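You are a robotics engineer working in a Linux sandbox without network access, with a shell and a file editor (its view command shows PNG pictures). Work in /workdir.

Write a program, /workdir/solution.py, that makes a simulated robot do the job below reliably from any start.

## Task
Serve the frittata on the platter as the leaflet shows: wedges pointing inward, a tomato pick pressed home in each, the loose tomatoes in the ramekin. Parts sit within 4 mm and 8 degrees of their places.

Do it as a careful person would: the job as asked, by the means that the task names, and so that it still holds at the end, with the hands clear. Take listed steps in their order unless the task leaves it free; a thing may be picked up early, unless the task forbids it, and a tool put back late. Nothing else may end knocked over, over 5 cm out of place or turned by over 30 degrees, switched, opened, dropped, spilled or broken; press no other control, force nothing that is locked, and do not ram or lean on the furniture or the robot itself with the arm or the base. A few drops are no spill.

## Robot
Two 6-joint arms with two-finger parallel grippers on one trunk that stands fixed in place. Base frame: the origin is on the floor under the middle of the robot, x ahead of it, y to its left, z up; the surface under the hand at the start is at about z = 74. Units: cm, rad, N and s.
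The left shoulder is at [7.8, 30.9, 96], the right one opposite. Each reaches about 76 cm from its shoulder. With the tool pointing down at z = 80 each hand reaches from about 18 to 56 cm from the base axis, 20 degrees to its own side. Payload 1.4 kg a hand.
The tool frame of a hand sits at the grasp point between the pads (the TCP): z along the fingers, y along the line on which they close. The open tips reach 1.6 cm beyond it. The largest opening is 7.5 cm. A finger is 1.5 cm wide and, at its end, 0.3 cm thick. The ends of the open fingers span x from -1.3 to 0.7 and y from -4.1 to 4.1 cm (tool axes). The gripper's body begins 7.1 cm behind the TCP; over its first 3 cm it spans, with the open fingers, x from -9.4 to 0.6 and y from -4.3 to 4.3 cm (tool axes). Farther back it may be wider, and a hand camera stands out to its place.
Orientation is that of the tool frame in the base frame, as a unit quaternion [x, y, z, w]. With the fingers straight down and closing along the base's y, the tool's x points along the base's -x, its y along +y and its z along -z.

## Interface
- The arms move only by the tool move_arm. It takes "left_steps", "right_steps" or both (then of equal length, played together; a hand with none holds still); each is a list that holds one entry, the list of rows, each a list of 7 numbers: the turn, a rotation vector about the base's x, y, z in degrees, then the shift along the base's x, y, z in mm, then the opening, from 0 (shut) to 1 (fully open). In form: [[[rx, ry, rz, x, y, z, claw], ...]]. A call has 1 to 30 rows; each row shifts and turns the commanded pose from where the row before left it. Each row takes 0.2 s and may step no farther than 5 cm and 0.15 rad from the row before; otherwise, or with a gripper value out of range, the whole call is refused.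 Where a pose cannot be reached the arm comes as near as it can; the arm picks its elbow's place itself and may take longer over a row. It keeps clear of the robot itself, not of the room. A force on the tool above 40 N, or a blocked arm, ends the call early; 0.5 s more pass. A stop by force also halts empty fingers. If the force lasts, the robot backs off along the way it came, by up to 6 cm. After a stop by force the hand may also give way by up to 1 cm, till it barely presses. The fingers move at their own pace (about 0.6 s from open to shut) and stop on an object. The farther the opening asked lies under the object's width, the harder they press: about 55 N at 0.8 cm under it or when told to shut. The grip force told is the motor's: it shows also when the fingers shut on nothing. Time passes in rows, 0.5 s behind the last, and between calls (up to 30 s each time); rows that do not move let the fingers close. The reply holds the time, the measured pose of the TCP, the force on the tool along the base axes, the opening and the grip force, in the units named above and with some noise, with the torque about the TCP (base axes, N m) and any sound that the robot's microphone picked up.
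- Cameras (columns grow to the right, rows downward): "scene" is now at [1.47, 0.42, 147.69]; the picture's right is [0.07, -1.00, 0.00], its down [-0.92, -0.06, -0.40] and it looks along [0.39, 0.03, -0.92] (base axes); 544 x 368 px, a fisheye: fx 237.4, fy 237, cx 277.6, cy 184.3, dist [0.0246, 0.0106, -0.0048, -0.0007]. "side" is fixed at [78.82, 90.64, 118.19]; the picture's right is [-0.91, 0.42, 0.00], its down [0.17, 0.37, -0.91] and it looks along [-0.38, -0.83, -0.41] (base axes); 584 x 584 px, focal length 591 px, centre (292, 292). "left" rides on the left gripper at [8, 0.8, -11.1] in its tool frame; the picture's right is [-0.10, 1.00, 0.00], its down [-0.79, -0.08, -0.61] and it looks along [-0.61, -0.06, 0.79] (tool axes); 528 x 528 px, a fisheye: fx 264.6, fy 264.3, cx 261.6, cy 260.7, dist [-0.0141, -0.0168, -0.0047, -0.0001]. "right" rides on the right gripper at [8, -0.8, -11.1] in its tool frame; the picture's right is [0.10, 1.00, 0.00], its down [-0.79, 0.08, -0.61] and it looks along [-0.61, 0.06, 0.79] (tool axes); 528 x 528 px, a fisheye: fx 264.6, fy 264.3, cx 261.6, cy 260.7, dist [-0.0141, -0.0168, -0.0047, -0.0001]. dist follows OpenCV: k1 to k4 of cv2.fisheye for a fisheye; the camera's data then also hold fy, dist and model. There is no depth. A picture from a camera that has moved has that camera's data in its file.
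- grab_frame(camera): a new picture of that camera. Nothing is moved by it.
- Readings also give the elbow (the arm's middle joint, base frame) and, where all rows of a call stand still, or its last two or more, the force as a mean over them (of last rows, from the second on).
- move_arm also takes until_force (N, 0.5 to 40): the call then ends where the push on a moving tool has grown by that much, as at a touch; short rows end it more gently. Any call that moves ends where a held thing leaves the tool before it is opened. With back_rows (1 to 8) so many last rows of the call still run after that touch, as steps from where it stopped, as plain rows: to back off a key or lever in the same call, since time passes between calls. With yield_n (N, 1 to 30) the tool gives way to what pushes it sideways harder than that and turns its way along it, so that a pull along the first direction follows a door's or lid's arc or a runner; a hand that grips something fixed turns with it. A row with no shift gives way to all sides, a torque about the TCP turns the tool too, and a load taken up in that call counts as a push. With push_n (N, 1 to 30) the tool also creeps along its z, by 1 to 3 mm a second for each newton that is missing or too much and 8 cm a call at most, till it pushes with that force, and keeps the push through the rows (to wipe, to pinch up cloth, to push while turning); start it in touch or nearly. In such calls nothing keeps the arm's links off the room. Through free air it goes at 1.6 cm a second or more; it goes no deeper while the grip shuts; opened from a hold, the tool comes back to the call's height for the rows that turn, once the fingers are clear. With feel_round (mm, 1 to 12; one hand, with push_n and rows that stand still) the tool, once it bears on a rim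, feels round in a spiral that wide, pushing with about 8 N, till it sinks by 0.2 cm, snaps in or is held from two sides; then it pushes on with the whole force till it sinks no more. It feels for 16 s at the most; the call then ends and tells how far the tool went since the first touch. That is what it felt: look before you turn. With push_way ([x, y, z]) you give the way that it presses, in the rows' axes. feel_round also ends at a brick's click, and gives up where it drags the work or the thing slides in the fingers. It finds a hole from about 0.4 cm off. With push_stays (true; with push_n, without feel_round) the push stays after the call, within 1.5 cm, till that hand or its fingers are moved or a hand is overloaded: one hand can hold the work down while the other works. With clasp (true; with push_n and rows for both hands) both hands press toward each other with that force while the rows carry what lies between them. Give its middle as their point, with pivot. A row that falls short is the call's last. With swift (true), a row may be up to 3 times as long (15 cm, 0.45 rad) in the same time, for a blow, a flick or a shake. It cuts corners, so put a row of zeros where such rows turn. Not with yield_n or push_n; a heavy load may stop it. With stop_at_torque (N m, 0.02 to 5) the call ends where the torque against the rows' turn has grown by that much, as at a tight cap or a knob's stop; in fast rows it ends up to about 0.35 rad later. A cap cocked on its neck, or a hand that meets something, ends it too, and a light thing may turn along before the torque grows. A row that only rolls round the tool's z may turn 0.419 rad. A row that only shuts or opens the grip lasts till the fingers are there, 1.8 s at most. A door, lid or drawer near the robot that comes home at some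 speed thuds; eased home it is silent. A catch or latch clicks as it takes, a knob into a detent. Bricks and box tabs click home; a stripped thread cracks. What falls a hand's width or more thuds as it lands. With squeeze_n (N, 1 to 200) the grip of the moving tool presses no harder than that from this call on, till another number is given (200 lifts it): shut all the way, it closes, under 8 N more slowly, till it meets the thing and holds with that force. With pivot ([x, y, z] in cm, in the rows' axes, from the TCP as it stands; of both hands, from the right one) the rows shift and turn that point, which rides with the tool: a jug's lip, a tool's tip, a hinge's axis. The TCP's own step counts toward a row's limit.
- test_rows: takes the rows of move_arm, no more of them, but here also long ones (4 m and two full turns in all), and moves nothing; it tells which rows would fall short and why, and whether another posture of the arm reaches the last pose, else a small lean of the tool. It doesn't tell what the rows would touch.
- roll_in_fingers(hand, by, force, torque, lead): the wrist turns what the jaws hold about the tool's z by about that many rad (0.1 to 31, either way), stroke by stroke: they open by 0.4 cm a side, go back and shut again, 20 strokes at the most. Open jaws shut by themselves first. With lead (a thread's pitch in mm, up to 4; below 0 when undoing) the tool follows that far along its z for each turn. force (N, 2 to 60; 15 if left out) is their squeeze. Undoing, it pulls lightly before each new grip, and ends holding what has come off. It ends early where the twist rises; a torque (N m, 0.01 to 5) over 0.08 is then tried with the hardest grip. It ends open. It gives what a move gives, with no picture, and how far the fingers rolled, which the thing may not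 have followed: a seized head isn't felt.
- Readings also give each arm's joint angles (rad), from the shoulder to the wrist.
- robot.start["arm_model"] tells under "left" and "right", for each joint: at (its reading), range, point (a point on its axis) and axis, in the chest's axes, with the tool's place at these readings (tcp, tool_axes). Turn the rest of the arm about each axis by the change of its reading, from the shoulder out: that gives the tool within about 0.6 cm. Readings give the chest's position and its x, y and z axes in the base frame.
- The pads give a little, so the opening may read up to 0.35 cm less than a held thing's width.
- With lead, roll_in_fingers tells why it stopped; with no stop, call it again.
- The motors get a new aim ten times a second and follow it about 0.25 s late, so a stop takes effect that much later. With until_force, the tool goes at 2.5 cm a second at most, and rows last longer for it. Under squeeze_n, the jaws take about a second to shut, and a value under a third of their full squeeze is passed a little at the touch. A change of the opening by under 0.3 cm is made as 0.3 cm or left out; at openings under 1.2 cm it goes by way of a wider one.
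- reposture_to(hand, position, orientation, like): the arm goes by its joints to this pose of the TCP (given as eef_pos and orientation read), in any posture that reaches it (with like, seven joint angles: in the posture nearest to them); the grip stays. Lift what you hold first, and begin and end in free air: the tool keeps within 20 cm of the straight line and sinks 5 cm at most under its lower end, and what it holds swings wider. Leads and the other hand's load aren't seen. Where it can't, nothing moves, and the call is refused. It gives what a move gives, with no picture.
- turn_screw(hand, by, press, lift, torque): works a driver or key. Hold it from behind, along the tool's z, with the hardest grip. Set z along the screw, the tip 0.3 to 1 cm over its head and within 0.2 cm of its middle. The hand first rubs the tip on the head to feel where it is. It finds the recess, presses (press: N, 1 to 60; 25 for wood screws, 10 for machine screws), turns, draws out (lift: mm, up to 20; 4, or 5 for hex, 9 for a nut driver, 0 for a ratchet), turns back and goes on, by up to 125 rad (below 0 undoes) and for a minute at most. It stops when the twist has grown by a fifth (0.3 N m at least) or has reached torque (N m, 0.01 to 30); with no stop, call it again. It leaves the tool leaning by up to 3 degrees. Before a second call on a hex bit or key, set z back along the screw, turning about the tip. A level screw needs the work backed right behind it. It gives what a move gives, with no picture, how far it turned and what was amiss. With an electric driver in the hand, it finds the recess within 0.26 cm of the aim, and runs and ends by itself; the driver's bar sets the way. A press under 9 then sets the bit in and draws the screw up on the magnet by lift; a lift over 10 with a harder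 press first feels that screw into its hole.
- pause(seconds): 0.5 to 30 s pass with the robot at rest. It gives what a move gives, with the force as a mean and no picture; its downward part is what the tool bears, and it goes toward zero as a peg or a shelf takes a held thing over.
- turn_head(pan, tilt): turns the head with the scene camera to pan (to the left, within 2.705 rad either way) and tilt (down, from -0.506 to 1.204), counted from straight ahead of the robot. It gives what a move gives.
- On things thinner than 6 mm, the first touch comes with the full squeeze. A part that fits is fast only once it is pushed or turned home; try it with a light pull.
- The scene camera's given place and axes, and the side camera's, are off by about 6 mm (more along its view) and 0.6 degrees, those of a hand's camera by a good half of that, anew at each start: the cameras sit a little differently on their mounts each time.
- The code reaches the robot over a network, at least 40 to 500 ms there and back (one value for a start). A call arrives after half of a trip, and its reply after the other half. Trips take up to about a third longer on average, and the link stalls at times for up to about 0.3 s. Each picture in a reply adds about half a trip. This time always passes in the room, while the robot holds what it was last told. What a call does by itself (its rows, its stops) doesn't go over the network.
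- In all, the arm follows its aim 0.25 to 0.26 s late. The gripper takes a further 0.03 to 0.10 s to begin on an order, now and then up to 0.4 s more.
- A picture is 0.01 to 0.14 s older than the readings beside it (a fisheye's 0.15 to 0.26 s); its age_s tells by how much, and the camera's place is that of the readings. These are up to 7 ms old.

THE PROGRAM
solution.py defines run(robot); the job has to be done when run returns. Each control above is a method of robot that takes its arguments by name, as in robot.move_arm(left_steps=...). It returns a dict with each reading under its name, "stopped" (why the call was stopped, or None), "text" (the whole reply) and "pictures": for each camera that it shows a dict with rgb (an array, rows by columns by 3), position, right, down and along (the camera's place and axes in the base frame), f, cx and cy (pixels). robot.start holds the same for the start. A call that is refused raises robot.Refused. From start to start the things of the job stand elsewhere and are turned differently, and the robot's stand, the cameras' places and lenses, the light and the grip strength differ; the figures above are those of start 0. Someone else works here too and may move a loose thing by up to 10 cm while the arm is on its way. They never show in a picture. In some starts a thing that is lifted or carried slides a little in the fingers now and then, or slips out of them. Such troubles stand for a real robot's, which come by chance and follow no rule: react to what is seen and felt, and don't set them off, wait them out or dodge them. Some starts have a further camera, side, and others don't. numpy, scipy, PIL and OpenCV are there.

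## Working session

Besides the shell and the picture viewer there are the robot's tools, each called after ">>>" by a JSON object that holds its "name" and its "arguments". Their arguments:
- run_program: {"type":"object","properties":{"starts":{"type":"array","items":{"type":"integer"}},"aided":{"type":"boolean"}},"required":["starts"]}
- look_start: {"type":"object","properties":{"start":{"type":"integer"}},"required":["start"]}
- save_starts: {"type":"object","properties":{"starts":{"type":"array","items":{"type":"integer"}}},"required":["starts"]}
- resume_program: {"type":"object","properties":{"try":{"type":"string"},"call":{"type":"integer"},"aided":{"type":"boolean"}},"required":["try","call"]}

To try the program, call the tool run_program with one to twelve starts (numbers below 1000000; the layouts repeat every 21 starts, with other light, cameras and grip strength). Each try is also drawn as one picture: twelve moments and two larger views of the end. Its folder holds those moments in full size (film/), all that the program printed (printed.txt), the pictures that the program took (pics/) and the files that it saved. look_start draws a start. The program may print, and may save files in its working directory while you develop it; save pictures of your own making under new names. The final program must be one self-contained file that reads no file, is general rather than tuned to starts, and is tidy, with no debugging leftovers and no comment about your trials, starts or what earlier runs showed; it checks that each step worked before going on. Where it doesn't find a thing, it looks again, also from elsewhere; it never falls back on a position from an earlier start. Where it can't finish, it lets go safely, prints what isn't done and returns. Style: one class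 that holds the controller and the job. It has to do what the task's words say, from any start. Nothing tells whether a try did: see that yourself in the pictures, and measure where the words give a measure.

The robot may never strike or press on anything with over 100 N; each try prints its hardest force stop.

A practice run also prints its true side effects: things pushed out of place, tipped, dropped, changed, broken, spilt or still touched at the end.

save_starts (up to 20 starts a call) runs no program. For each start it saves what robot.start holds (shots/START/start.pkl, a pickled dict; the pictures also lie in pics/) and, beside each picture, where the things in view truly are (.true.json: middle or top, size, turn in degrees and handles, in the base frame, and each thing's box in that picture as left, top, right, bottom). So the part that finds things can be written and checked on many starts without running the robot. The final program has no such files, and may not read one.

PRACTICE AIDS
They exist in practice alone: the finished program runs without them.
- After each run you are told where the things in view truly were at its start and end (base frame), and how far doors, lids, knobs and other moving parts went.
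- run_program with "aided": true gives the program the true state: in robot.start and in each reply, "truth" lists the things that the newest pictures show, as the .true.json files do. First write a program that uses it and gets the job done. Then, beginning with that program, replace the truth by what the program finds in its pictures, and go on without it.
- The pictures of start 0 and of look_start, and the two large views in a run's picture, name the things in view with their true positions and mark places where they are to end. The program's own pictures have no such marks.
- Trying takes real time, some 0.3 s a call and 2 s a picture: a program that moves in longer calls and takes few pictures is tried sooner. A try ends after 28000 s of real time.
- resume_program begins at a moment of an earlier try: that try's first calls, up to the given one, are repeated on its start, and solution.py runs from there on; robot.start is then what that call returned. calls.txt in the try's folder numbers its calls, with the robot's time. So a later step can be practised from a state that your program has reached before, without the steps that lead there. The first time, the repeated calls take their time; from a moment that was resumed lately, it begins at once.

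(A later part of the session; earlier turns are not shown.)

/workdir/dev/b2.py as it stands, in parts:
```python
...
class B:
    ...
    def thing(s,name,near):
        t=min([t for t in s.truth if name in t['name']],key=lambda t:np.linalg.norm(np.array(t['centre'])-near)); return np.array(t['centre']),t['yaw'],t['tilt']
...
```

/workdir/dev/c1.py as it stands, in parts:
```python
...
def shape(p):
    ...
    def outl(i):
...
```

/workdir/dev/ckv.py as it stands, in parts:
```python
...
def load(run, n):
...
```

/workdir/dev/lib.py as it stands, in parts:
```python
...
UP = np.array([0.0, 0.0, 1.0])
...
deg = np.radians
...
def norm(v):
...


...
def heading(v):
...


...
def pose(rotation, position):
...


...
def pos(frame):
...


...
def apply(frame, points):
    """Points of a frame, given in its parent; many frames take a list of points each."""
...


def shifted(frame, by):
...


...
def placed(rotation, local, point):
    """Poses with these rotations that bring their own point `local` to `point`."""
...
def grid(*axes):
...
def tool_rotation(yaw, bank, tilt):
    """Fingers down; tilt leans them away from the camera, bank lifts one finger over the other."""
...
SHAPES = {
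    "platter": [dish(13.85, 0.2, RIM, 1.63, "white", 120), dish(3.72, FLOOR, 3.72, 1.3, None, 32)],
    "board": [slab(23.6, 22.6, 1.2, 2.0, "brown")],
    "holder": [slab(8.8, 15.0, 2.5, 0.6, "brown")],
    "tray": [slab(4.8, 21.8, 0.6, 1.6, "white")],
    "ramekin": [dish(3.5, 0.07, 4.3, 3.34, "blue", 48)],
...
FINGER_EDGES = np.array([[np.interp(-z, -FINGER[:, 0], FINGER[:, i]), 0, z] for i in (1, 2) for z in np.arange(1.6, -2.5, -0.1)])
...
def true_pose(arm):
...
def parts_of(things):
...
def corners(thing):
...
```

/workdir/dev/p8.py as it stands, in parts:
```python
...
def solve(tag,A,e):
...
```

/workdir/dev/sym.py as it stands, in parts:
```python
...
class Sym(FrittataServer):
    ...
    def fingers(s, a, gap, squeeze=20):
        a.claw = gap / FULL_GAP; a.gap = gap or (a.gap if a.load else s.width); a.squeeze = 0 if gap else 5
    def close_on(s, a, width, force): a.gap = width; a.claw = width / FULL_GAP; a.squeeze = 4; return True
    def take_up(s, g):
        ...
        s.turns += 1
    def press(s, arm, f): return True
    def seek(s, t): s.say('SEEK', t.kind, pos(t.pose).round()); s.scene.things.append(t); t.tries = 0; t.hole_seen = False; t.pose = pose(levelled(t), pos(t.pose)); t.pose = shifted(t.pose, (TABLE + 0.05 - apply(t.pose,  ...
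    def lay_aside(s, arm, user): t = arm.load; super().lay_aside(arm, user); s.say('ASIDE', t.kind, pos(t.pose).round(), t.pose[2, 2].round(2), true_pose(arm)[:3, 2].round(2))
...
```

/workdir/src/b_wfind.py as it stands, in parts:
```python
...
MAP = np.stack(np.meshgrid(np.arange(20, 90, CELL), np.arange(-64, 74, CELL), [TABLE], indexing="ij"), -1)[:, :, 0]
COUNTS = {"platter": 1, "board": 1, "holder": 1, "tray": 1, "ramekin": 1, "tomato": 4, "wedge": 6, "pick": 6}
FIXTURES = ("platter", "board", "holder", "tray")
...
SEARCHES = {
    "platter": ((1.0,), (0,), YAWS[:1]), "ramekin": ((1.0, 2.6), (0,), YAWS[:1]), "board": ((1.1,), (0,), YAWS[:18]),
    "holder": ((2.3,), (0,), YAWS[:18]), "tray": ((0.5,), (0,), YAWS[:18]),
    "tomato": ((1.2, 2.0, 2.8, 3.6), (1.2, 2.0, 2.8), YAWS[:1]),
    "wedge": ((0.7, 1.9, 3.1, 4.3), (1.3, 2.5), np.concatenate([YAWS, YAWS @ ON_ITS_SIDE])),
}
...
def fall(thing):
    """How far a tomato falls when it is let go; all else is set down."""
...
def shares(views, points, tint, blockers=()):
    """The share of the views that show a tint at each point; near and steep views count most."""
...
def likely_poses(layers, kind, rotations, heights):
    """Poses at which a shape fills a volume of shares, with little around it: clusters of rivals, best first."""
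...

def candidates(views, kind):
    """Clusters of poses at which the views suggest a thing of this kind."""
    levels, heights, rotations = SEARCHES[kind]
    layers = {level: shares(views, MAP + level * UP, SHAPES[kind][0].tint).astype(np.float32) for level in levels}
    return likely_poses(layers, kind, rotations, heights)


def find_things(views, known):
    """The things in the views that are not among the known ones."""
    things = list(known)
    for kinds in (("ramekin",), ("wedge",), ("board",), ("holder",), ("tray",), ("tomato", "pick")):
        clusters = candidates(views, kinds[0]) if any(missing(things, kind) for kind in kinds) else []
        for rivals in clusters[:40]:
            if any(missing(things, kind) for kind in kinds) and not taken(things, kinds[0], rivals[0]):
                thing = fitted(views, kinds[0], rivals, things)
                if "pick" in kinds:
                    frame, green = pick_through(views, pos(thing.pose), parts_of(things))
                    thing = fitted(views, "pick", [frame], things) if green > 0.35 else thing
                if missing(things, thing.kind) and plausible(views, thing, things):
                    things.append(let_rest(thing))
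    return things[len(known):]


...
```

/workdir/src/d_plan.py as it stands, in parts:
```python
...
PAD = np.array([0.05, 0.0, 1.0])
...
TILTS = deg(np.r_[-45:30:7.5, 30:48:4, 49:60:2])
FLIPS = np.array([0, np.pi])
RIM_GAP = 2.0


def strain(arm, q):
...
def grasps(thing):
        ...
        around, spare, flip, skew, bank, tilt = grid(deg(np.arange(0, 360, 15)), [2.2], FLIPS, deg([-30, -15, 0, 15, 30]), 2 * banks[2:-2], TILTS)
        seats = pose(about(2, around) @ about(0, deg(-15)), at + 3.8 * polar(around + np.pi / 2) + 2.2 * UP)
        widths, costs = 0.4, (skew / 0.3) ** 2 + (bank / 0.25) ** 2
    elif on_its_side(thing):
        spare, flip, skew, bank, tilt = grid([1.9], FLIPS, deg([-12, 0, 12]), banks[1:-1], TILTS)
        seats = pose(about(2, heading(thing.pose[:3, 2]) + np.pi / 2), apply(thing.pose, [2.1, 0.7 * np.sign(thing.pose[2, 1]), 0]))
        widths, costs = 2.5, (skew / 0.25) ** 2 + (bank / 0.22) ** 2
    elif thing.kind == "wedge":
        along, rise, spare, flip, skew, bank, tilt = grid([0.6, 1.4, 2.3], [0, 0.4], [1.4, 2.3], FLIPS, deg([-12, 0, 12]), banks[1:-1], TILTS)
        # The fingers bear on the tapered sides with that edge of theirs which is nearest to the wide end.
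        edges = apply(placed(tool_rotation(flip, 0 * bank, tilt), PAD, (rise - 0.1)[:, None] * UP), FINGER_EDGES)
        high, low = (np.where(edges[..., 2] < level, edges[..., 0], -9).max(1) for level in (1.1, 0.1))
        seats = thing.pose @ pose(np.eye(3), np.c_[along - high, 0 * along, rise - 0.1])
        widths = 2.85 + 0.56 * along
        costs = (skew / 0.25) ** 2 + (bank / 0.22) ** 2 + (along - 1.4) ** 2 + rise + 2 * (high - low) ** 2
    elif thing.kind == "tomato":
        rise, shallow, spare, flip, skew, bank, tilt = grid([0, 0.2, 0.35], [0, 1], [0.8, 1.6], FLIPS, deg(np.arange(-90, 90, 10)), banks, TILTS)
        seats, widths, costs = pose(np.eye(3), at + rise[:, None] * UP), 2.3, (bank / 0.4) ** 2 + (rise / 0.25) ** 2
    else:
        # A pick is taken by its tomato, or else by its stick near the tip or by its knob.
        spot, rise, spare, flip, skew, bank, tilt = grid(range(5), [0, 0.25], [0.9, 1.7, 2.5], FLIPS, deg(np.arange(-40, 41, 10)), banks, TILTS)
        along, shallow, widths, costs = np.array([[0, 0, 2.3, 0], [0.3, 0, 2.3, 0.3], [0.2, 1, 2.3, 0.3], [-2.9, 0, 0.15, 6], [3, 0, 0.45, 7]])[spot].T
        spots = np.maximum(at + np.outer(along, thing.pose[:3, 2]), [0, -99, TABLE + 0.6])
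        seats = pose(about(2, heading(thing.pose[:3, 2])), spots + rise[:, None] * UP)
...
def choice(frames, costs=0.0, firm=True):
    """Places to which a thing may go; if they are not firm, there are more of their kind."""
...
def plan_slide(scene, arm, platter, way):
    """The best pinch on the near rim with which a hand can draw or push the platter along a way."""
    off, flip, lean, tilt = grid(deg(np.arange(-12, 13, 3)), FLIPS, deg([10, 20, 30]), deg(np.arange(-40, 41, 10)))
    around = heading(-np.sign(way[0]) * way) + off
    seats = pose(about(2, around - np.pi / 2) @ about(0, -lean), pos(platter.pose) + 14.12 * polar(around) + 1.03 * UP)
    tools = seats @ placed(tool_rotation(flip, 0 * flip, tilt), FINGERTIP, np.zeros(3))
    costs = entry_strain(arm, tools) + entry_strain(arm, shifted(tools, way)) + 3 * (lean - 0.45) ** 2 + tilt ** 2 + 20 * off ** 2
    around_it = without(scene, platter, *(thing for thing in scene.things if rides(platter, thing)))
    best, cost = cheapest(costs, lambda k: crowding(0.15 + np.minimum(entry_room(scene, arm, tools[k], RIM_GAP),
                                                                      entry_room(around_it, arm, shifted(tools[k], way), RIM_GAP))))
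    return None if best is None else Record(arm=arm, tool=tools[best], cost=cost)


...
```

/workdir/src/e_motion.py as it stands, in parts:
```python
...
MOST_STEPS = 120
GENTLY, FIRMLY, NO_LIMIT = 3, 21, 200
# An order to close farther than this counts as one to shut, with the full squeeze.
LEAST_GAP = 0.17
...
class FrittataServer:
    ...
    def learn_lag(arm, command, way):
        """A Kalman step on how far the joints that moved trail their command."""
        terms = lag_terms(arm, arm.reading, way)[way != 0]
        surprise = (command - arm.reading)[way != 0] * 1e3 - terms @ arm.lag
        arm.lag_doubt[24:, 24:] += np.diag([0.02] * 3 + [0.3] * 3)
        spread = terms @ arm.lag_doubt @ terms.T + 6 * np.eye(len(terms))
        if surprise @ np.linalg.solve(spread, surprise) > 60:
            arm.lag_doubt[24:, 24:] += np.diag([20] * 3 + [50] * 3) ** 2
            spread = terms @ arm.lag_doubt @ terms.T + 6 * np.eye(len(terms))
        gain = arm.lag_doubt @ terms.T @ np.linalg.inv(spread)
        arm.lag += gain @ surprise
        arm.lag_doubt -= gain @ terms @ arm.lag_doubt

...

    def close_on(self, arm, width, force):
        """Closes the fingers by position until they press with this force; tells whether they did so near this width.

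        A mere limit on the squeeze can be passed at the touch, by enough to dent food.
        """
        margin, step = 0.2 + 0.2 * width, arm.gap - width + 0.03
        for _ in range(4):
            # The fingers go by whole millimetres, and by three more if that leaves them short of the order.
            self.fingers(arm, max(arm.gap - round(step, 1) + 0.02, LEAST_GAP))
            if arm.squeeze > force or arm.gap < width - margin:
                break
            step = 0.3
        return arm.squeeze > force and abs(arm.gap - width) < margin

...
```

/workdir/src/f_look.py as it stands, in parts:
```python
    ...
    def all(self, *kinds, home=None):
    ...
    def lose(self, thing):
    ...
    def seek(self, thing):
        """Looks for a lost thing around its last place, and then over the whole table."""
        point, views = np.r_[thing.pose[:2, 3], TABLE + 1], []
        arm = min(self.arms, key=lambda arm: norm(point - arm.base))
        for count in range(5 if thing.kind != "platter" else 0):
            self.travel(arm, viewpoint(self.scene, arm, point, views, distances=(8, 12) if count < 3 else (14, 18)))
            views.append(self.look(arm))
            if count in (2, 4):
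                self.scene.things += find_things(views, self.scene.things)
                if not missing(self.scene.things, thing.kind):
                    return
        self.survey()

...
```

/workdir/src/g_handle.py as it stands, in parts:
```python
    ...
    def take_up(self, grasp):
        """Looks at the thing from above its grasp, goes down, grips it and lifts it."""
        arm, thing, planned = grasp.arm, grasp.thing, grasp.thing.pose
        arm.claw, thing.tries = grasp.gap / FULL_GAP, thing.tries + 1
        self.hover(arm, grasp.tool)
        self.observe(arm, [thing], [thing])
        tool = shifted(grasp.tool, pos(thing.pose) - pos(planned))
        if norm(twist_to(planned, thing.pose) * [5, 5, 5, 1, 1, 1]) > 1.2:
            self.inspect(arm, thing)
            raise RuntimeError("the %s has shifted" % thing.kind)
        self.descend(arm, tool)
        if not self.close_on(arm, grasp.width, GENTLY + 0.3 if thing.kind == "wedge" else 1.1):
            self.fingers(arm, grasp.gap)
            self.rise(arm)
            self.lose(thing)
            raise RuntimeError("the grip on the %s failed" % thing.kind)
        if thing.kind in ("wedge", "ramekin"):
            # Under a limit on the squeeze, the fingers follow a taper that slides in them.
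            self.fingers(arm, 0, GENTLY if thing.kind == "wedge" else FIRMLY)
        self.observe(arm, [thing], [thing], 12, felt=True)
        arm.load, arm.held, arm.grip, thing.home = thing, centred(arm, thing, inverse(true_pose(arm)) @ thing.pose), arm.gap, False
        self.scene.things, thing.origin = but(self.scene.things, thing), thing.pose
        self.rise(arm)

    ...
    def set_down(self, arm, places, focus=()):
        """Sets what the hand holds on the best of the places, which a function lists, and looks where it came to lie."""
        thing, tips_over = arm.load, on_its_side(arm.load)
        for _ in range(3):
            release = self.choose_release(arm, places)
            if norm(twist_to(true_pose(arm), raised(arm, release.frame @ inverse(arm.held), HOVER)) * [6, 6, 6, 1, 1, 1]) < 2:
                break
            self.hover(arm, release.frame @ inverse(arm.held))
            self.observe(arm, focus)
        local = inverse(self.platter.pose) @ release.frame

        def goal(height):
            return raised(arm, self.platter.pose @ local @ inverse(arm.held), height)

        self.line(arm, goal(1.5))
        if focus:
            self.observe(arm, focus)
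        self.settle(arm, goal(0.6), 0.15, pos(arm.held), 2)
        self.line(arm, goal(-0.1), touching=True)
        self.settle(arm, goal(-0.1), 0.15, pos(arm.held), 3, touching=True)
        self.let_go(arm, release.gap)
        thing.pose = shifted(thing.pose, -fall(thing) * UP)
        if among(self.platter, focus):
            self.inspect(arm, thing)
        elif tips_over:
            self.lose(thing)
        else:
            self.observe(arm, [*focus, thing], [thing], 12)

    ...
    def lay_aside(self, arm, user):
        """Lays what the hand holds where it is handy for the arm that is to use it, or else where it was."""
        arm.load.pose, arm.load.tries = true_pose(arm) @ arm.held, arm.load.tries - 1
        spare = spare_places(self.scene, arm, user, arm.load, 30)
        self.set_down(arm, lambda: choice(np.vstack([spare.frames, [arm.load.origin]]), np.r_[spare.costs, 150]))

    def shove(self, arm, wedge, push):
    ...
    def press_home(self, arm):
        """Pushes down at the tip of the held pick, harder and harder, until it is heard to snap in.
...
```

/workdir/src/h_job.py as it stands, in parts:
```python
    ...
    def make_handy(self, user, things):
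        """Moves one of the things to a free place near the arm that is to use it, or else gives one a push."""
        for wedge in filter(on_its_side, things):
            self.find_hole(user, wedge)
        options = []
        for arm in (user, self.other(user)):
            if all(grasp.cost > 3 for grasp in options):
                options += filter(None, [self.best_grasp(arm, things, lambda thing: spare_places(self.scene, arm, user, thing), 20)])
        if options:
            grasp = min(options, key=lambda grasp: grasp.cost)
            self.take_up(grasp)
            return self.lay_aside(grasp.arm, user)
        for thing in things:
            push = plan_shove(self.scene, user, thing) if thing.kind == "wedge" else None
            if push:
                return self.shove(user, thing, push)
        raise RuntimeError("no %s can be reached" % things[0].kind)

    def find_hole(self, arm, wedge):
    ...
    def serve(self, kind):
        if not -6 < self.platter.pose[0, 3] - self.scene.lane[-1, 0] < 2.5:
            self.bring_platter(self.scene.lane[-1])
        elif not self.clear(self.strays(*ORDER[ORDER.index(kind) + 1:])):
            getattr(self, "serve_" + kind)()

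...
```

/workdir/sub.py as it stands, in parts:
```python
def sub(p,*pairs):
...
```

```bash
cd /workdir/dev; cat g4.py; echo -----; cat sv.py; echo ------; cat h1.py | head -40; echo; cat wt.py | head -30; ls -d ../runs/* | tr '\n' ' '; ls ../runs/011* | head
```

```text
from off import *
from g1 import ybt
def world(n):
    arms,views,things,T=pickle.load(open(f'/workdir/dev/w{n}.pkl','rb')); H=np.load(f'/workdir/dev/h{n}.npy')[-len(MAP):]; H[:10]=H[10]
    for t in things: t.home=False; t.parts=SHAPES[t.kind]; let_rest(t)
    for a in arms: a.slack=np.zeros(6); a.load=None
    for a,b in zip(arms,arms[::-1]): a.rival=arm_spheres(b,joint_angles(b,HOME[b.name]))
    pl=things[0]; pl.pose=pose(np.eye(3),pos(pl.pose))
    sc=Record(field=distance_field(H),things=things,lane=None); sc.lane=np.linspace(pos(pl.pose),workplace(sc,arms,pl),12); return arms,sc
if __name__=='__main__':
  for n in map(int,sys.argv[1:]):
    arms,scene=world(n); L,R=arms; pl=scene.things[0]; t0=time.time(); out=[]
    for t in scene.things:
        if t.kind in FIXTURES: continue
        arm=L if t.kind=='wedge' else R
        places={'wedge':choice(slots(pl)[2:3]),'ramekin':ramekin_places(pl)}.get(t.kind)
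        p=None if on_its_side(t) else plan_grasp(scene,arm,t,places); s='%s%.1f'%(t.kind[0],p.cost) if p else t.kind[0]+'-'
        if not p or p.cost>5:
            p=plan_grasp(scene,arm,t,spare_places(scene,arm,arm,t)); s+='/S%.1f'%p.cost if p else '/S-'
            if not p and t.kind=='wedge':
                p=plan_shove(scene,arm,t); s+='/P%.1f'%p.cost if p else '/P-'
            if not p or p.cost>8: s+='(%.0f,%.0f)'%tuple(pos(t.pose)[:2])
        out.append(s)
    print(n,' '.join(out),flush=True)
-----
import sys,pickle; sys.path.insert(0,'/workdir/src')
from a_geometry import *
np.set_printoptions(precision=2,suppress=True,linewidth=200)
s=pickle.load(open('/workdir/shots/0/start.pkl','rb'))
rng=np.random.default_rng(0)
def seat(h):
    p=s['pictures'][h]; return inverse(pose(Rotation.from_quat(s[h+'_orientation']).as_matrix(),s[h+'_eef_pos']))@pose(Rotation.from_matrix(np.array([p['right'],p['down'],p['along']]).T).as_matrix(),p['position'])
def vis(X,P):
    c=apply(inverse(X),P); r=norm(c[:,:2]); t=np.arctan2(r,c[:,2]); uv=c[:,:2]*(t/r)[:,None]*264
    return (norm(uv)<262)&~((uv[:,1]>-25)&(abs(uv[:,0]-0)<170))&(uv[:,1]<120),uv
for h,sg in (('right',-1),('left',1)):
    arm=read_arm(s,h); S=seat(h)
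    def cam(q,x,way): 
        return tool_pose(arm,q+joint_flaws(x,joint_loads(arm,q),way))@S@pose(turn(x[18:21]),x[21:24])
    gx,gy=grid(np.arange(24,79,4.),np.arange(-58,12,4.) if sg<0 else np.arange(-12,62,4.)); G=np.c_[gx,gy,np.full(len(gx),75.)]
    LM=np.c_[rng.uniform(32,68,8),sg*rng.uniform(8,42,8),np.full(8,75.)]; PL=ring(14.7,75.5,8)+[56.5,-2,0]
    C=[]
    while len(C)<700:
        p=np.array([rng.integers(26,68),sg*rng.integers(-8,50),rng.integers(85,104)],float); az=heading(p-arm.base)
        a=np.round((np.degrees(az)+rng.uniform(-105,105))/5)*5; b=rng.integers(-8,9)*5; t=rng.integers(-5,10)*5
        T=pose(tool_rotation(*deg([a,b,t])),p); q=joint_angles(arm,T)
        if joint_room(arm,q)<.12: continue
        H=hand_points(T,7.5); L,r=link_spheres(arm,q); P=np.vstack([H,L]); R=np.r_[HAND[:,3],r]
        if (P[:,2]-R).min()<85 or (P[:,1]-R).min()<-40.5 or (P[:,0]+R).max()>68 or (sg*P[:,1]-R).min()<-12: continue
        if ((P[:,0]-R<21)&(P[:,2]-R<92)).any(): continue
        X=T@S; ok,_=vis(X,G); d=G-pos(X); cover=ok*(25/norm(d))**2*(-unit(d)[:,2])
        way=rng.choice([-1,1],6); okp,_=vis(X,PL)
        if okp.sum()<4 and rng.random()<.7: continue
        def f(z):
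            Y=cam(q,z[:24],way); pts=np.vstack([LM+z[24:48].reshape(8,3),PL+[z[48],z[49],0]]); return vis(Y,pts)[1]
        o=vis(X,np.vstack([LM,PL]))[0]; z=np.zeros(50); J=np.array([((f(z+1e-5*e)-f(z))*1e5)[o].ravel() for e in np.eye(50)]).T
        Js=J[:,:6]; N=.5**2*np.eye(len(J))+Js@Js.T*.0015**2
        C.append(dict(spec=[*p,a,b,t],q=q,cover=cover,info=J.T@np.linalg.solve(N,J) if len(J) else np.zeros((50,50)),pl=okp.sum(),eye=pos(X)))
    W=[]
    while len(W)<60:
        p=np.array([rng.uniform(30,68),sg*rng.uniform(-5,42),76]); T=pose(tool_rotation(heading(p-arm.base)+rng.uniform(-1.2,1.2),rng.uniform(-.2,.2),rng.uniform(0,.85)),p); q=joint_angles(arm,T)
        if joint_room(arm,q)>0:
            way=rng.choice([-1,1],6); W.append(np.array([pos(tool_pose(arm,q+joint_flaws(1e-5*e,joint_loads(arm,q),way))-tool_pose(arm,q))*1e5 for e in np.eye(24)]).T)
    W=np.vstack(W); WW=W.T@W/60
    sp=np.r_[FLAW_SPREAD,[3,3,.3]*8,3,3]; sp[0]=1e-4; I0=np.diag(sp**-2.)
    def cost(sel):
        Pc=np.linalg.inv(I0+sum(C[i]['info'] for i in sel))[:24,:24]; cv=sum(C[i]['cover'] for i in sel)
        return np.sqrt(np.sum(Pc*WW)),np.mean(1/(.12+cv))
    def tot(sel): a,b=cost(sel); return a*4+b
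    sel=[]
    for k in range(11): sel.append(min(range(len(C)),key=lambda i:tot(sel+[i]) if i not in sel else 9e9))
    for rep in range(2):
        for k in range(11): sel[k]=min(range(len(C)),key=lambda i:tot(sel[:k]+sel[k+1:]+[i]) if i not in sel[:k]+sel[k+1:] else 9e9)
    home=joint_angles(arm,pose(tool_rotation(0,0,0),[28,sg*30,98])); best=None
    for it in range(300):
        o=list(rng.permutation(sel)); L=lambda o:np.abs(np.diff([home]+[C[i]['q'] for i in o]+[home],axis=0)).max(1).sum()
        for _ in range(60):
            i,j=sorted(rng.integers(0,12,2)); o2=o[:i]+o[i:j][::-1]+o[j:]
            if L(o2)<L(o): o=o2
        if best is None or L(o)<best[0]: best=(L(o),o)
    print(h,cost(sel),best[0])
    for i in best[1]: print([int(x) for x in C[i]['spec']],C[i]['pl'],C[i]['eye'],C[i]['q'])
    print(np.array(sum(C[i]['cover']>0 for i in sel)).reshape(14,-1)[::-2,::-1])
------
from o1 import *
ims=[]
for n in (822,824,839,542):
    st,arm,v,T=obs('033_start18',n); w=st['focus'][0]; th=st['things']
    near=[t for t in th if norm(pos(t.pose)-pos(v.tool))<14+1.5*t.parts[0].size]
    adjust([v],[let_rest(w)],(5,2.5),[arm.load,*but(th,w)],30)
    S=adjust([v],[hold_still(t,t is w,.03) for t in near],(4,2,1.2),[arm.load,*but(th,*near)],arms=[arm])
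    im=draw(v,[],S,k=2,mask=False)
    for p in project(v,apply(w.pose,HOLE+ring(.4,0,16))): cv2.circle(im,tuple(np.int32((p*2-.5)*16)),14,(255,0,0),-1,cv2.LINE_AA,4)
    print(n,v.slack*1e3,pos(v.eye),pos(w.pose)); ims.append(im[0:700,150:950])
sheet(ims,2,'/workdir/v/a.png',w=800)

# trace of the true places of things on the platter, in its frame
from off import *
run=sys.argv[1]; last={}; 
def local(truth):
    p=[u for u in truth if 'platter' in u['name']]
    if not p: return None
    p=p[0]; out=[]
    for u in truth:
        d=np.array(u['centre'])-p['centre']; a=np.radians(p['yaw']+90)
        if 'wedge' in u['name'] and norm(d[:2])<13:
            ang=heading(d)-a; k=int(np.floor(ang/SECTOR))%6; mid=(k+.5)*SECTOR+a; e=(d@about(2,mid))[:2]-[9.08,0]
            out.append((k,e,np.degrees(wrap(np.radians(u['yaw'])-mid)),u['tilt'],u['centre'][2]))
        if 'ramekin' in u['name'] and norm(d[:2])<5: out.append((9,(d@about(2,a))[:2],0,u['tilt'],u['centre'][2]))
    return out
for f in sorted(glob.glob(f'/workdir/runs/{run}*/obs/*.pkl')):
    st,hand,pic,truth=pickle.load(open(f,'rb'))
    for k,e,y,t,z in local(truth) or []:
        if z<76.7 and (k not in last or norm(e-last[k][0])>.22 or abs(y-last[k][1])>2.5):
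            print(int(f[-8:-4]),hand[0],'slot',k,e.round(1),round(y),t,z); last[k]=(e,y)
../runs/002_start1 ../runs/003_start0 ../runs/004_start0 ../runs/005_start0 ../runs/005_start2 ../runs/006_start0 ../runs/007_start0 ../runs/008_start0 ../runs/008_start2 ../runs/009_start0 ../runs/010_start0 ../runs/011_start0 ../runs/012_start0 ../runs/012_start4 ../runs/013_start1 ../runs/013_start10 ../runs/013_start2 ../runs/013_start3 ../runs/013_start5 ../runs/013_start6 ../runs/013_start7 ../runs/013_start8 ../runs/013_start9 ../runs/014_start11 ../runs/014_start12 ../runs/014_start13 ../runs/014_start14 ../runs/014_start15 ../runs/014_start16 ../runs/014_start17 ../runs/014_start18 ../runs/014_start19 ../runs/015_start0 ../runs/016_start0 ../runs/017_start0 ../runs/018_start0 ../runs/019_start0 ../runs/020_start0 ../runs/021_start0 ../runs/021_start8 ../runs/022_start8 ../runs/023_start8 ../runs/024_start2 ../runs/024_start3 ../runs/025_start2 ../runs/025_start8 ../runs/026_start2 ../runs/026_start8 ../runs/027_start8 ../runs/028_start8 ../runs/029_start8 ../runs/030_start8 ../runs/031_start18 ../runs/031_start8 ../runs/032_start18 ../runs/033_start18 ../runs/033_start5 ../runs/034_start10 ../runs/034_start14 ../runs/035_start14 ../runs/036_start14 ../runs/037_start14 ../runs/038_start10 ../runs/039_start10 ../runs/040_start14 ../runs/040_start16 ../runs/041_start14 ../runs/042_start14 calls.txt
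film
film.png
log.pkl
pics
printed.txt
solution.py
```

```bash
cd /workdir/dev; cat off.py; echo ----; grep -l "pickle.dump" *.py | tr '\n' ' '; cat f3.py | head -40; cat o1.py | head -20; du -sh ../runs; df -h /workdir | tail -1
```

```text
import sys,glob,pickle,json,time,copy; sys.path.insert(0,'/workdir'); sys.path.insert(0,'/workdir/dev')
from lib import *
from tl import sheet
np.set_printoptions(precision=2,suppress=True,linewidth=200)
def load(n):
    f=sorted(glob.glob(f'/workdir/runs/01[2-5]_start{n}/log.pkl'))[-1]; D=pickle.load(open(f,'rb'))
    arms=[read_arm(D['start'],h) for h in HANDS]; views=[]; truth=[]
    for d in D['log']:
        for a,st in zip(arms,d['arms']): vars(a).update({k:st[k] for k in('seat','reading','way','gap')})
        i=HANDS.index(d['hand']); views.append(make_view(d['pic'],arms[i],arms[1-i])); truth+=d.get('truth') or []
    for f in glob.glob(f'/workdir/shots/{n}/pics/*.true.json'): truth+=json.load(open(f))['things']
    T=[]
    for t in truth:
        if not any(norm(np.array(t['centre'])-u['centre'])<1 and t['name']==u['name'] for u in T): T.append(t)
    return D,arms,views,T
def gam(rgb): return (255*(np.clip(rgb[...,::-1],0,255)/255.)**.75).astype(np.uint8)
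def ortho(views,z=0,res=.15,med=True,box=(16,90,-64,70)):
    P=np.stack(np.meshgrid(np.arange(box[1],box[0],-res),np.arange(box[3],box[2],-res),[TABLE+z],indexing='ij'),-1)[:,:,0]; S=0;W=1e-9
    for v in views:
        px,seen=in_sight(v,P); d=P-pos(v.eye); w=(seen*(-d[...,2]/norm(d)**3*1e3)**2)[...,None]; S=S+w*sample(v.rgb,px); W=W+w
    return gam(S/W)
def draw(v,things=(),sight=(),k=2,mask=True):
    im=cv2.resize(gam(v.rgb),None,fx=k,fy=k,interpolation=cv2.INTER_CUBIC)
    if mask:
        m=cv2.resize((v.depth<1e3).astype(np.uint8),im.shape[1::-1],interpolation=0); im[cv2.morphologyEx(m,cv2.MORPH_GRADIENT,np.ones((2,2)))>0]=(255,0,255)
    for part,T in parts_of(things):
        P,_=outline(part,apply(inverse(T),pos(v.eye))); cv2.polylines(im,[np.int32((project(v,apply(T,P)).clip(-2000,2000)*k-.5)*16)],True,(255,255,0),1,cv2.LINE_AA,4)
    for *_,s in sight:
        if s.view is v:
            for g,st,e in zip(s.pixels,s.strength,misses(s)[0]): cv2.circle(im,tuple(np.int32((g*k-.5)*16)),20,(0,255,0) if st>.08 and abs(e)<1.2 else (0,0,255),-1,cv2.LINE_AA,4)
    return im

def topview(views,things,z=1.9,res=.12,box=(16,86,-60,56)):
    im=ortho(views,z,res,box=box)
    for t in things:
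        for part in SHAPES[t.kind]:
            P=apply(t.pose,part.points); uv=np.c_[(box[3]-P[:,1]),(box[1]-P[:,0])]/res; cv2.polylines(im,[cv2.convexHull(np.int32(uv*16))],True,(255,255,0) if t.pose[2,2]>.98 or t.kind!='wedge' else (0,0,255),1,cv2.LINE_AA,4)
        cv2.putText(im,'%.2f'%t.match,(int((box[3]-t.pose[1,3])/res)+8,int((box[1]-t.pose[0,3])/res)-8),0,.4,(255,0,0),1,cv2.LINE_AA)
    return im
----
b1.py b2.py c1.py m1.py p4.py p6.py s1.py s3.py sym.py t1.py t3.py wrap_dev.py wrap_survey.py from t2 import *
import glob
for r in ('009_start0','007_start0','005_start0','005_start2'):
  D=pickle.load(open('../runs/%s/log.pkl'%r,'rb')); k=Kin(D['start'],'right'); A=[];Y=[]
  def jac(q):
    T=k.fk(q); return np.array([np.r_[(k.fk(q+d)[:3,3]-T[:3,3])/100,logR(k.fk(q+d)[:3,:3]@T[:3,:3].T)]*1e4 for d in np.eye(6)*1e-4])
  W=np.array([1,1,1,15,15,15.])
  for p in D['pics']:
    if p['cam']=='right' and p['q'][2]>.5:
      A.append(-np.linalg.inv(jac(p['q']))*(p['qc']-p['q'])*W[:,None]); Y.append(np.r_[p['read']['right_ft_force'],p['read']['right_wrist_torque']]*W)
  A=np.vstack(A);Y=np.concatenate(Y); x=np.linalg.lstsq(A,Y,rcond=None)[0]; print(r,x,np.std((A@x-Y).reshape(-1,6),0),np.std(Y.reshape(-1,6),0))
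D=pickle.load(open('../runs/009_start0/log.pkl','rb'))
for p in D['pics'][13:23]:
  if p['cam']=='right': print((p['qc']-p['q'])*1e3,p['read']['right_ft_force'],p['read']['right_wrist_torque'])
print(jac(p['q'])[:,2])
from off import *
def obs(run,n):
    state,name,pic,truth=pickle.load(open(glob.glob(f'/workdir/runs/{run}*/obs/{n:04d}.pkl')[-1],'rb'))
    arms=state['arms']; i=HANDS.index(name); return state,arms[i],make_view(pic,arms[i],arms[1-i]),truth
if __name__=='__main__':
    vs=[]
    for n in (58,60,68,91,101,109,131,140,159,161,167):
        st,arm,v,_=obs('015',n); pl=[t for t in st['things'] if t.kind=='platter']; pl[0].pose=pose(np.eye(3),[56.5,.55,74]); tie(pl[0],1e-4,1e-4,1e-3,1e-3); adjust([v],pl,(3,1.5,1),arms=[arm]); vs.append(v)
    ims=[]
    for z in (0.2,0.4,0.6,0.8,1.0,1.2):
        P=np.stack(np.meshgrid(np.arange(57,42,-.03),np.arange(8,-7,-.03),[TABLE+z],indexing='ij'),-1)[:,:,0]; S=0;W=1e-9
        for v in vs:
            px,seen=in_sight(v,P); c=sample(v.rgb,px); seen&=c[...,0]>c[...,2]; S=S+seen[...,None]*c; W=W+seen[...,None]
        ims.append(np.clip((S/W)[...,::-1]*2.2-170,0,255).astype(np.uint8))
    sheet(ims,3,'/workdir/v/a.png',w=500,labels=[.2,.4,.6,.8,1,1.2])
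4.3G	../runs
/dev/vda        252G  6.4G   75G   8% /
```

```bash
cd /workdir; cp -r src src_bak7; python - <<'E'
from sub import sub
sub('src/d_plan.py', '''        along, rise, spare, flip, skew, bank, tilt = grid([0.6, 1.4, 2.3], [0, 0.4], [1.4, 2.3], FLIPS, deg([-12, 0, 12]), banks[1:-1], TILTS)
        # The fingers bear on the tapered sides with that edge of theirs which is nearest to the wide end.
        edges = apply(placed(tool_rotation(flip, 0 * bank, tilt), PAD, (rise - 0.1)[:, None] * UP), FINGER_EDGES)
        high, low = (np.where(edges[..., 2] < level, edges[..., 0], -9).max(1) for level in (1.1, 0.1))
        seats = thing.pose @ pose(np.eye(3), np.c_[along - high, 0 * along, rise - 0.1])
        widths = 2.85 + 0.56 * along
        costs = (skew / 0.25) ** 2 + (bank / 0.22) ** 2 + (along - 1.4) ** 2 + rise + 2 * (high - low) ** 2
''', '''        # A wedge is safest between its two corners. Its tapered sides may slide out; there the fingers bear with
        # that edge of theirs which is nearest to the wide end.
        along, rise, spare, flip, skew, bank, tilt = grid([0.6, 1.4, 2.3, CORNERS], [0, 0.4], [1.4, 2.3], FLIPS, deg([-10, 0, 10]), banks[1:-1], TILTS)
        edges = apply(placed(tool_rotation(flip, 0 * bank, tilt), PAD, (rise - 0.1)[:, None] * UP), FINGER_EDGES)
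        high, low = (np.where(edges[..., 2] < level, edges[..., 0], -9).max(1) for level in (1.1, 0.1))
        bearing = np.where(along < CORNERS, high, np.mean(edges[..., 0], 1, where=edges[..., 2] < 1.1))
        seats = thing.pose @ pose(np.eye(3), np.c_[along - bearing, 0 * along, rise - 0.1])
        widths = 2.85 + 0.56 * along
        costs = (skew / 0.2) ** 2 + (bank / 0.22) ** 2 + rise + (along < CORNERS) * (2 + (along - 1.4) ** 2 + 2 * (high - low) ** 2)
''', '''RIM_GAP = 2.0
''', '''RIM_GAP = 2.0
CORNERS = 3.85
''', '''    """The best pinch on the near rim with which a hand can draw or push the platter along a way."""
    off, flip, lean, tilt = grid(deg(np.arange(-12, 13, 3)), FLIPS, deg([10, 20, 30]), deg(np.arange(-40, 41, 10)))
    around = heading(-np.sign(way[0]) * way) + off
''', '''    """The best pinch on the rim with which a hand can draw the platter along a way, or else push it."""
    behind, off, flip, lean, tilt = grid(FLIPS, deg(np.arange(-12, 13, 3)), FLIPS, deg([0, 10, 20, 30]), deg(np.arange(-40, 41, 10)))
    around = heading(way) + behind + off
''', '''+ tilt ** 2 + 20 * off ** 2
''', '''+ tilt ** 2 + 20 * off ** 2 + behind
''')
sub('src/b_wfind.py', '''def candidates(views, kind):
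    """Clusters of poses at which the views suggest a thing of this kind."""
    levels, heights, rotations = SEARCHES[kind]
    layers = {level: shares(views, MAP + level * UP, SHAPES[kind][0].tint).astype(np.float32) for level in levels}
    return likely_poses(layers, kind, rotations, heights)


def find_things(views, known):
    """The things in the views that are not among the known ones."""
''', '''def candidates(views, kind, known=(), area=EVERYWHERE):
    """Clusters of poses in an area of the map at which the views suggest a further thing of this kind."""
    (levels, heights, rotations), tint = SEARCHES[kind], SHAPES[kind][0].tint
    alike = [(part, frame) for part, frame in parts_of(known) if part.tint == tint]
    layers = {level: np.zeros(area.shape, np.float32) for level in levels}
    for level, layer in layers.items():
        layer[area] = shares(views, MAP[area] + level * UP, tint, alike)
    return likely_poses(layers, kind, rotations, heights)


def find_things(views, known, area=EVERYWHERE):
    """The things in the views that are not among the known ones."""
''', '''        clusters = candidates(views, kinds[0]) if''', '''        clusters = candidates(views, kinds[0], things, area) if''',
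'''COUNTS = {''', '''EVERYWHERE = np.ones(MAP.shape[:2], bool)
COUNTS = {''')
sub('src/f_look.py', '''        arm = min(self.arms, key=lambda arm: norm(point - arm.base))
''', '''        arm = min(self.arms, key=lambda arm: norm(point - arm.base))
        area = (norm(MAP - point) < 25) & (self.scene.field[..., 0] > 0)
''', '''                self.scene.things += find_things(views, self.scene.things)
''', '''                for found in find_things(views, self.scene.things, area):
                    found.tries = thing.tries
                    self.scene.things.append(found)
''')
sub('src/e_motion.py', '''        if surprise @ np.linalg.solve(spread, surprise) > 60:
''', '''        if surprise @ np.linalg.solve(spread, surprise) > 60:
            # In a small step the hand has met something; in a large one the commanded pose is not what it was taken for.
            if not way.all():
                return
''', '''GENTLY, FIRMLY, NO_LIMIT = 3, 21, 200
''', '''GENTLY, SNUGLY, FIRMLY, NO_LIMIT = 3, 14, 21, 200
''', '''    def close_on(self, arm, width, force):
        """Closes the fingers by position until they press with this force; tells whether they did so near this width.
''', '''    def close_on(self, arm, width):
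        """Closes the fingers by position until they press lightly; tells whether they did so near this width.
''', '''            if arm.squeeze > force or''', '''            if arm.squeeze > 1.1 or''', '''        return arm.squeeze > force and''', '''        return arm.squeeze > 1.1 and''')
sub('src/g_handle.py', '''        if not self.close_on(arm, grasp.width, GENTLY + 0.3 if thing.kind == "wedge" else 1.1):
''', '''        if norm(pos(true_pose(arm)) - pos(tool)) > 0.7 or not self.close_on(arm, grasp.width):
''', '''            self.fingers(arm, 0, GENTLY if thing.kind == "wedge" else FIRMLY)
''', '''            self.fingers(arm, 0, SNUGLY if thing.kind == "wedge" else FIRMLY)
''', '''        thing.pose = shifted(thing.pose, -fall(thing) * UP)
''', '''        thing.pose = self.platter.pose @ local
        thing.pose = shifted(thing.pose, -fall(thing) * UP)
''', '''        """Lays what the hand holds where it is handy for the arm that is to use it, or else where it was."""
''', '''        """Lays what the hand holds where it is handy for the arm that is to use it and no lost thing can be, or else where it was."""
''', '''        self.set_down(arm, lambda: choice(np.vstack([spare.frames, [arm.load.origin]]), np.r_[spare.costs, 150]))
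''', '''        for thing in self.lost:
            spare.costs += 200 * (norm(pos(spare.frames) - pos(thing.pose)) < thing.parts[0].size + 15)
        self.set_down(arm, lambda: choice(np.vstack([spare.frames, [arm.load.origin]]), np.r_[spare.costs, 150]))
''')
sub('src/h_job.py', '''        raise RuntimeError("no %s can be reached" % things[0].kind)
''', '''        self.lose(things[0])
        raise RuntimeError("no %s can be reached" % things[0].kind)
''', '''        if not -6 < self.platter.pose[0, 3] - self.scene.lane[-1, 0] < 2.5:
''', '''        ahead, aside, _ = pos(self.platter.pose) - self.scene.lane[-1]
        if not -4 < ahead < 2.5 or abs(aside) > 3.5:
''')
sub('dev/sym.py', "def close_on(s, a, width, force)", "def close_on(s, a, width)", "    def press(s, arm, f): return True\n", "    def press_home(s, arm): pass\n")
E
./mk.sh dev; cd dev; (python sym.py 0 2 4 6 8 10 12 14 16 18 > /tmp/a.txt 2>&1 &) ; python sym.py v 1 | cut -c1-200; python sym.py 3 5 7 9 11 13 15 17 19; sleep 20; cat /tmp/a.txt
```

```text
2367 solution.py
TAKE r tomato [31. -1. 75.] w 2.3 cost 1.5
ASIDE tomato [ 37. -46.  75.] 1.0 [ 0.04 -0.07 -1.  ]
SLIDE [41.5  -0.89 74.  ]
TAKE r ramekin [ 74. -38.  74.] w 0.4 cost 1.2
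TAKE r tomato [ 37. -31.  75.] w 2.3 cost 0.0
TAKE r tomato [ 57. -42.  75.] w 2.3 cost 0.0
TAKE r tomato [ 51. -47.  75.] w 2.3 cost 0.0
TAKE r tomato [ 37. -46.  75.] w 2.3 cost 1.5
TAKE l wedge [49. 26. 77.] w 5.0 cost 1.1
TAKE l wedge [50. 34. 76.] w 5.0 cost 1.1
TAKE l wedge [51. 17. 76.] w 5.0 cost 2.4
TAKE l wedge [60. 40. 76.] w 5.0 cost 2.0
TAKE l wedge [72. 33. 76.] w 3.6 cost 2.7
ASIDE wedge [33. 48. 76.] 0.97 [-0.2   0.7  -0.69]
TAKE l wedge [33. 48. 76.] w 5.0 cost 0.5
TAKE l wedge [68. 21. 76.] w 5.0 cost 7.9
ASIDE wedge [37. 26. 75.] 1.0 [ 0.26 -0.77 -0.58]
TAKE l wedge [37. 26. 75.] w 5.0 cost 1.3
TAKE r pick [ 43. -21.  76.] w 2.3 cost 0.4
TAKE r pick [ 30. -35.  75.] w 2.3 cost 0.1
TAKE r pick [ 44. -38.  76.] w 2.3 cost 0.1
TAKE r pick [ 64. -41.  75.] w 2.3 cost 2.0
TAKE r pick [ 23. -18.  75.] w 2.3 cost 2.0
TAKE r pick [ 27. -44.  75.] w 2.3 cost 4.1
ASIDE pick [ 33. -44.  75.] -0.25 [ 0.16 -0.59 -0.79]
TAKE r pick [ 33. -44.  75.] w 2.3 cost 0.3
PRINT the frittata is served
1 steps 23 asides 4 rows 4237 64s {'TAKE l wedge [68. 21. 76.] w 5.0 cost 7.9': 1, 'PRINT the frittata is served': 1}
3 steps 24 asides 5 rows 4329 72s {'PRINT the frittata is served': 1}
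5 steps 21 asides 2 rows 3801 59s {'SEEK pick [ 53. -14.  76.]': 1, 'PRINT the frittata is served': 1}
7 steps 23 asides 3 rows 4119 69s {'TAKE l wedge [61. 46. 76.] w 3.6 cost 6.7': 1, 'SHOVE [69. 35. 76.] 4.6': 1, 'SEEK wedge [71. 36. 75.]': 1, 'PRINT the frittata is served': 1}
9 steps 28 asides 9 rows 4957 153s {'LIMIT left -0.11 rise': 1, 'LIMIT left -0.1 travel': 1, 'TAKE r pick [ 60. -31.  75.] w 0.1 cost 8.1': 1, 'PRINT the frittata is served': 1}
11 steps 25 asides 5 rows 4258 102s {'SHOVE [69. 45. 75.] 2.4': 1, 'SEEK wedge [71. 45. 75.]': 1, 'TAKE r pick [ 49. -19.  75.] w 0.1 cost 6.9': 1, 'PRINT the frittata is served': 1}
Still running in the background as job /tmp/bash_jobs.1000/8e1d64eda849 (pid 11674).
```

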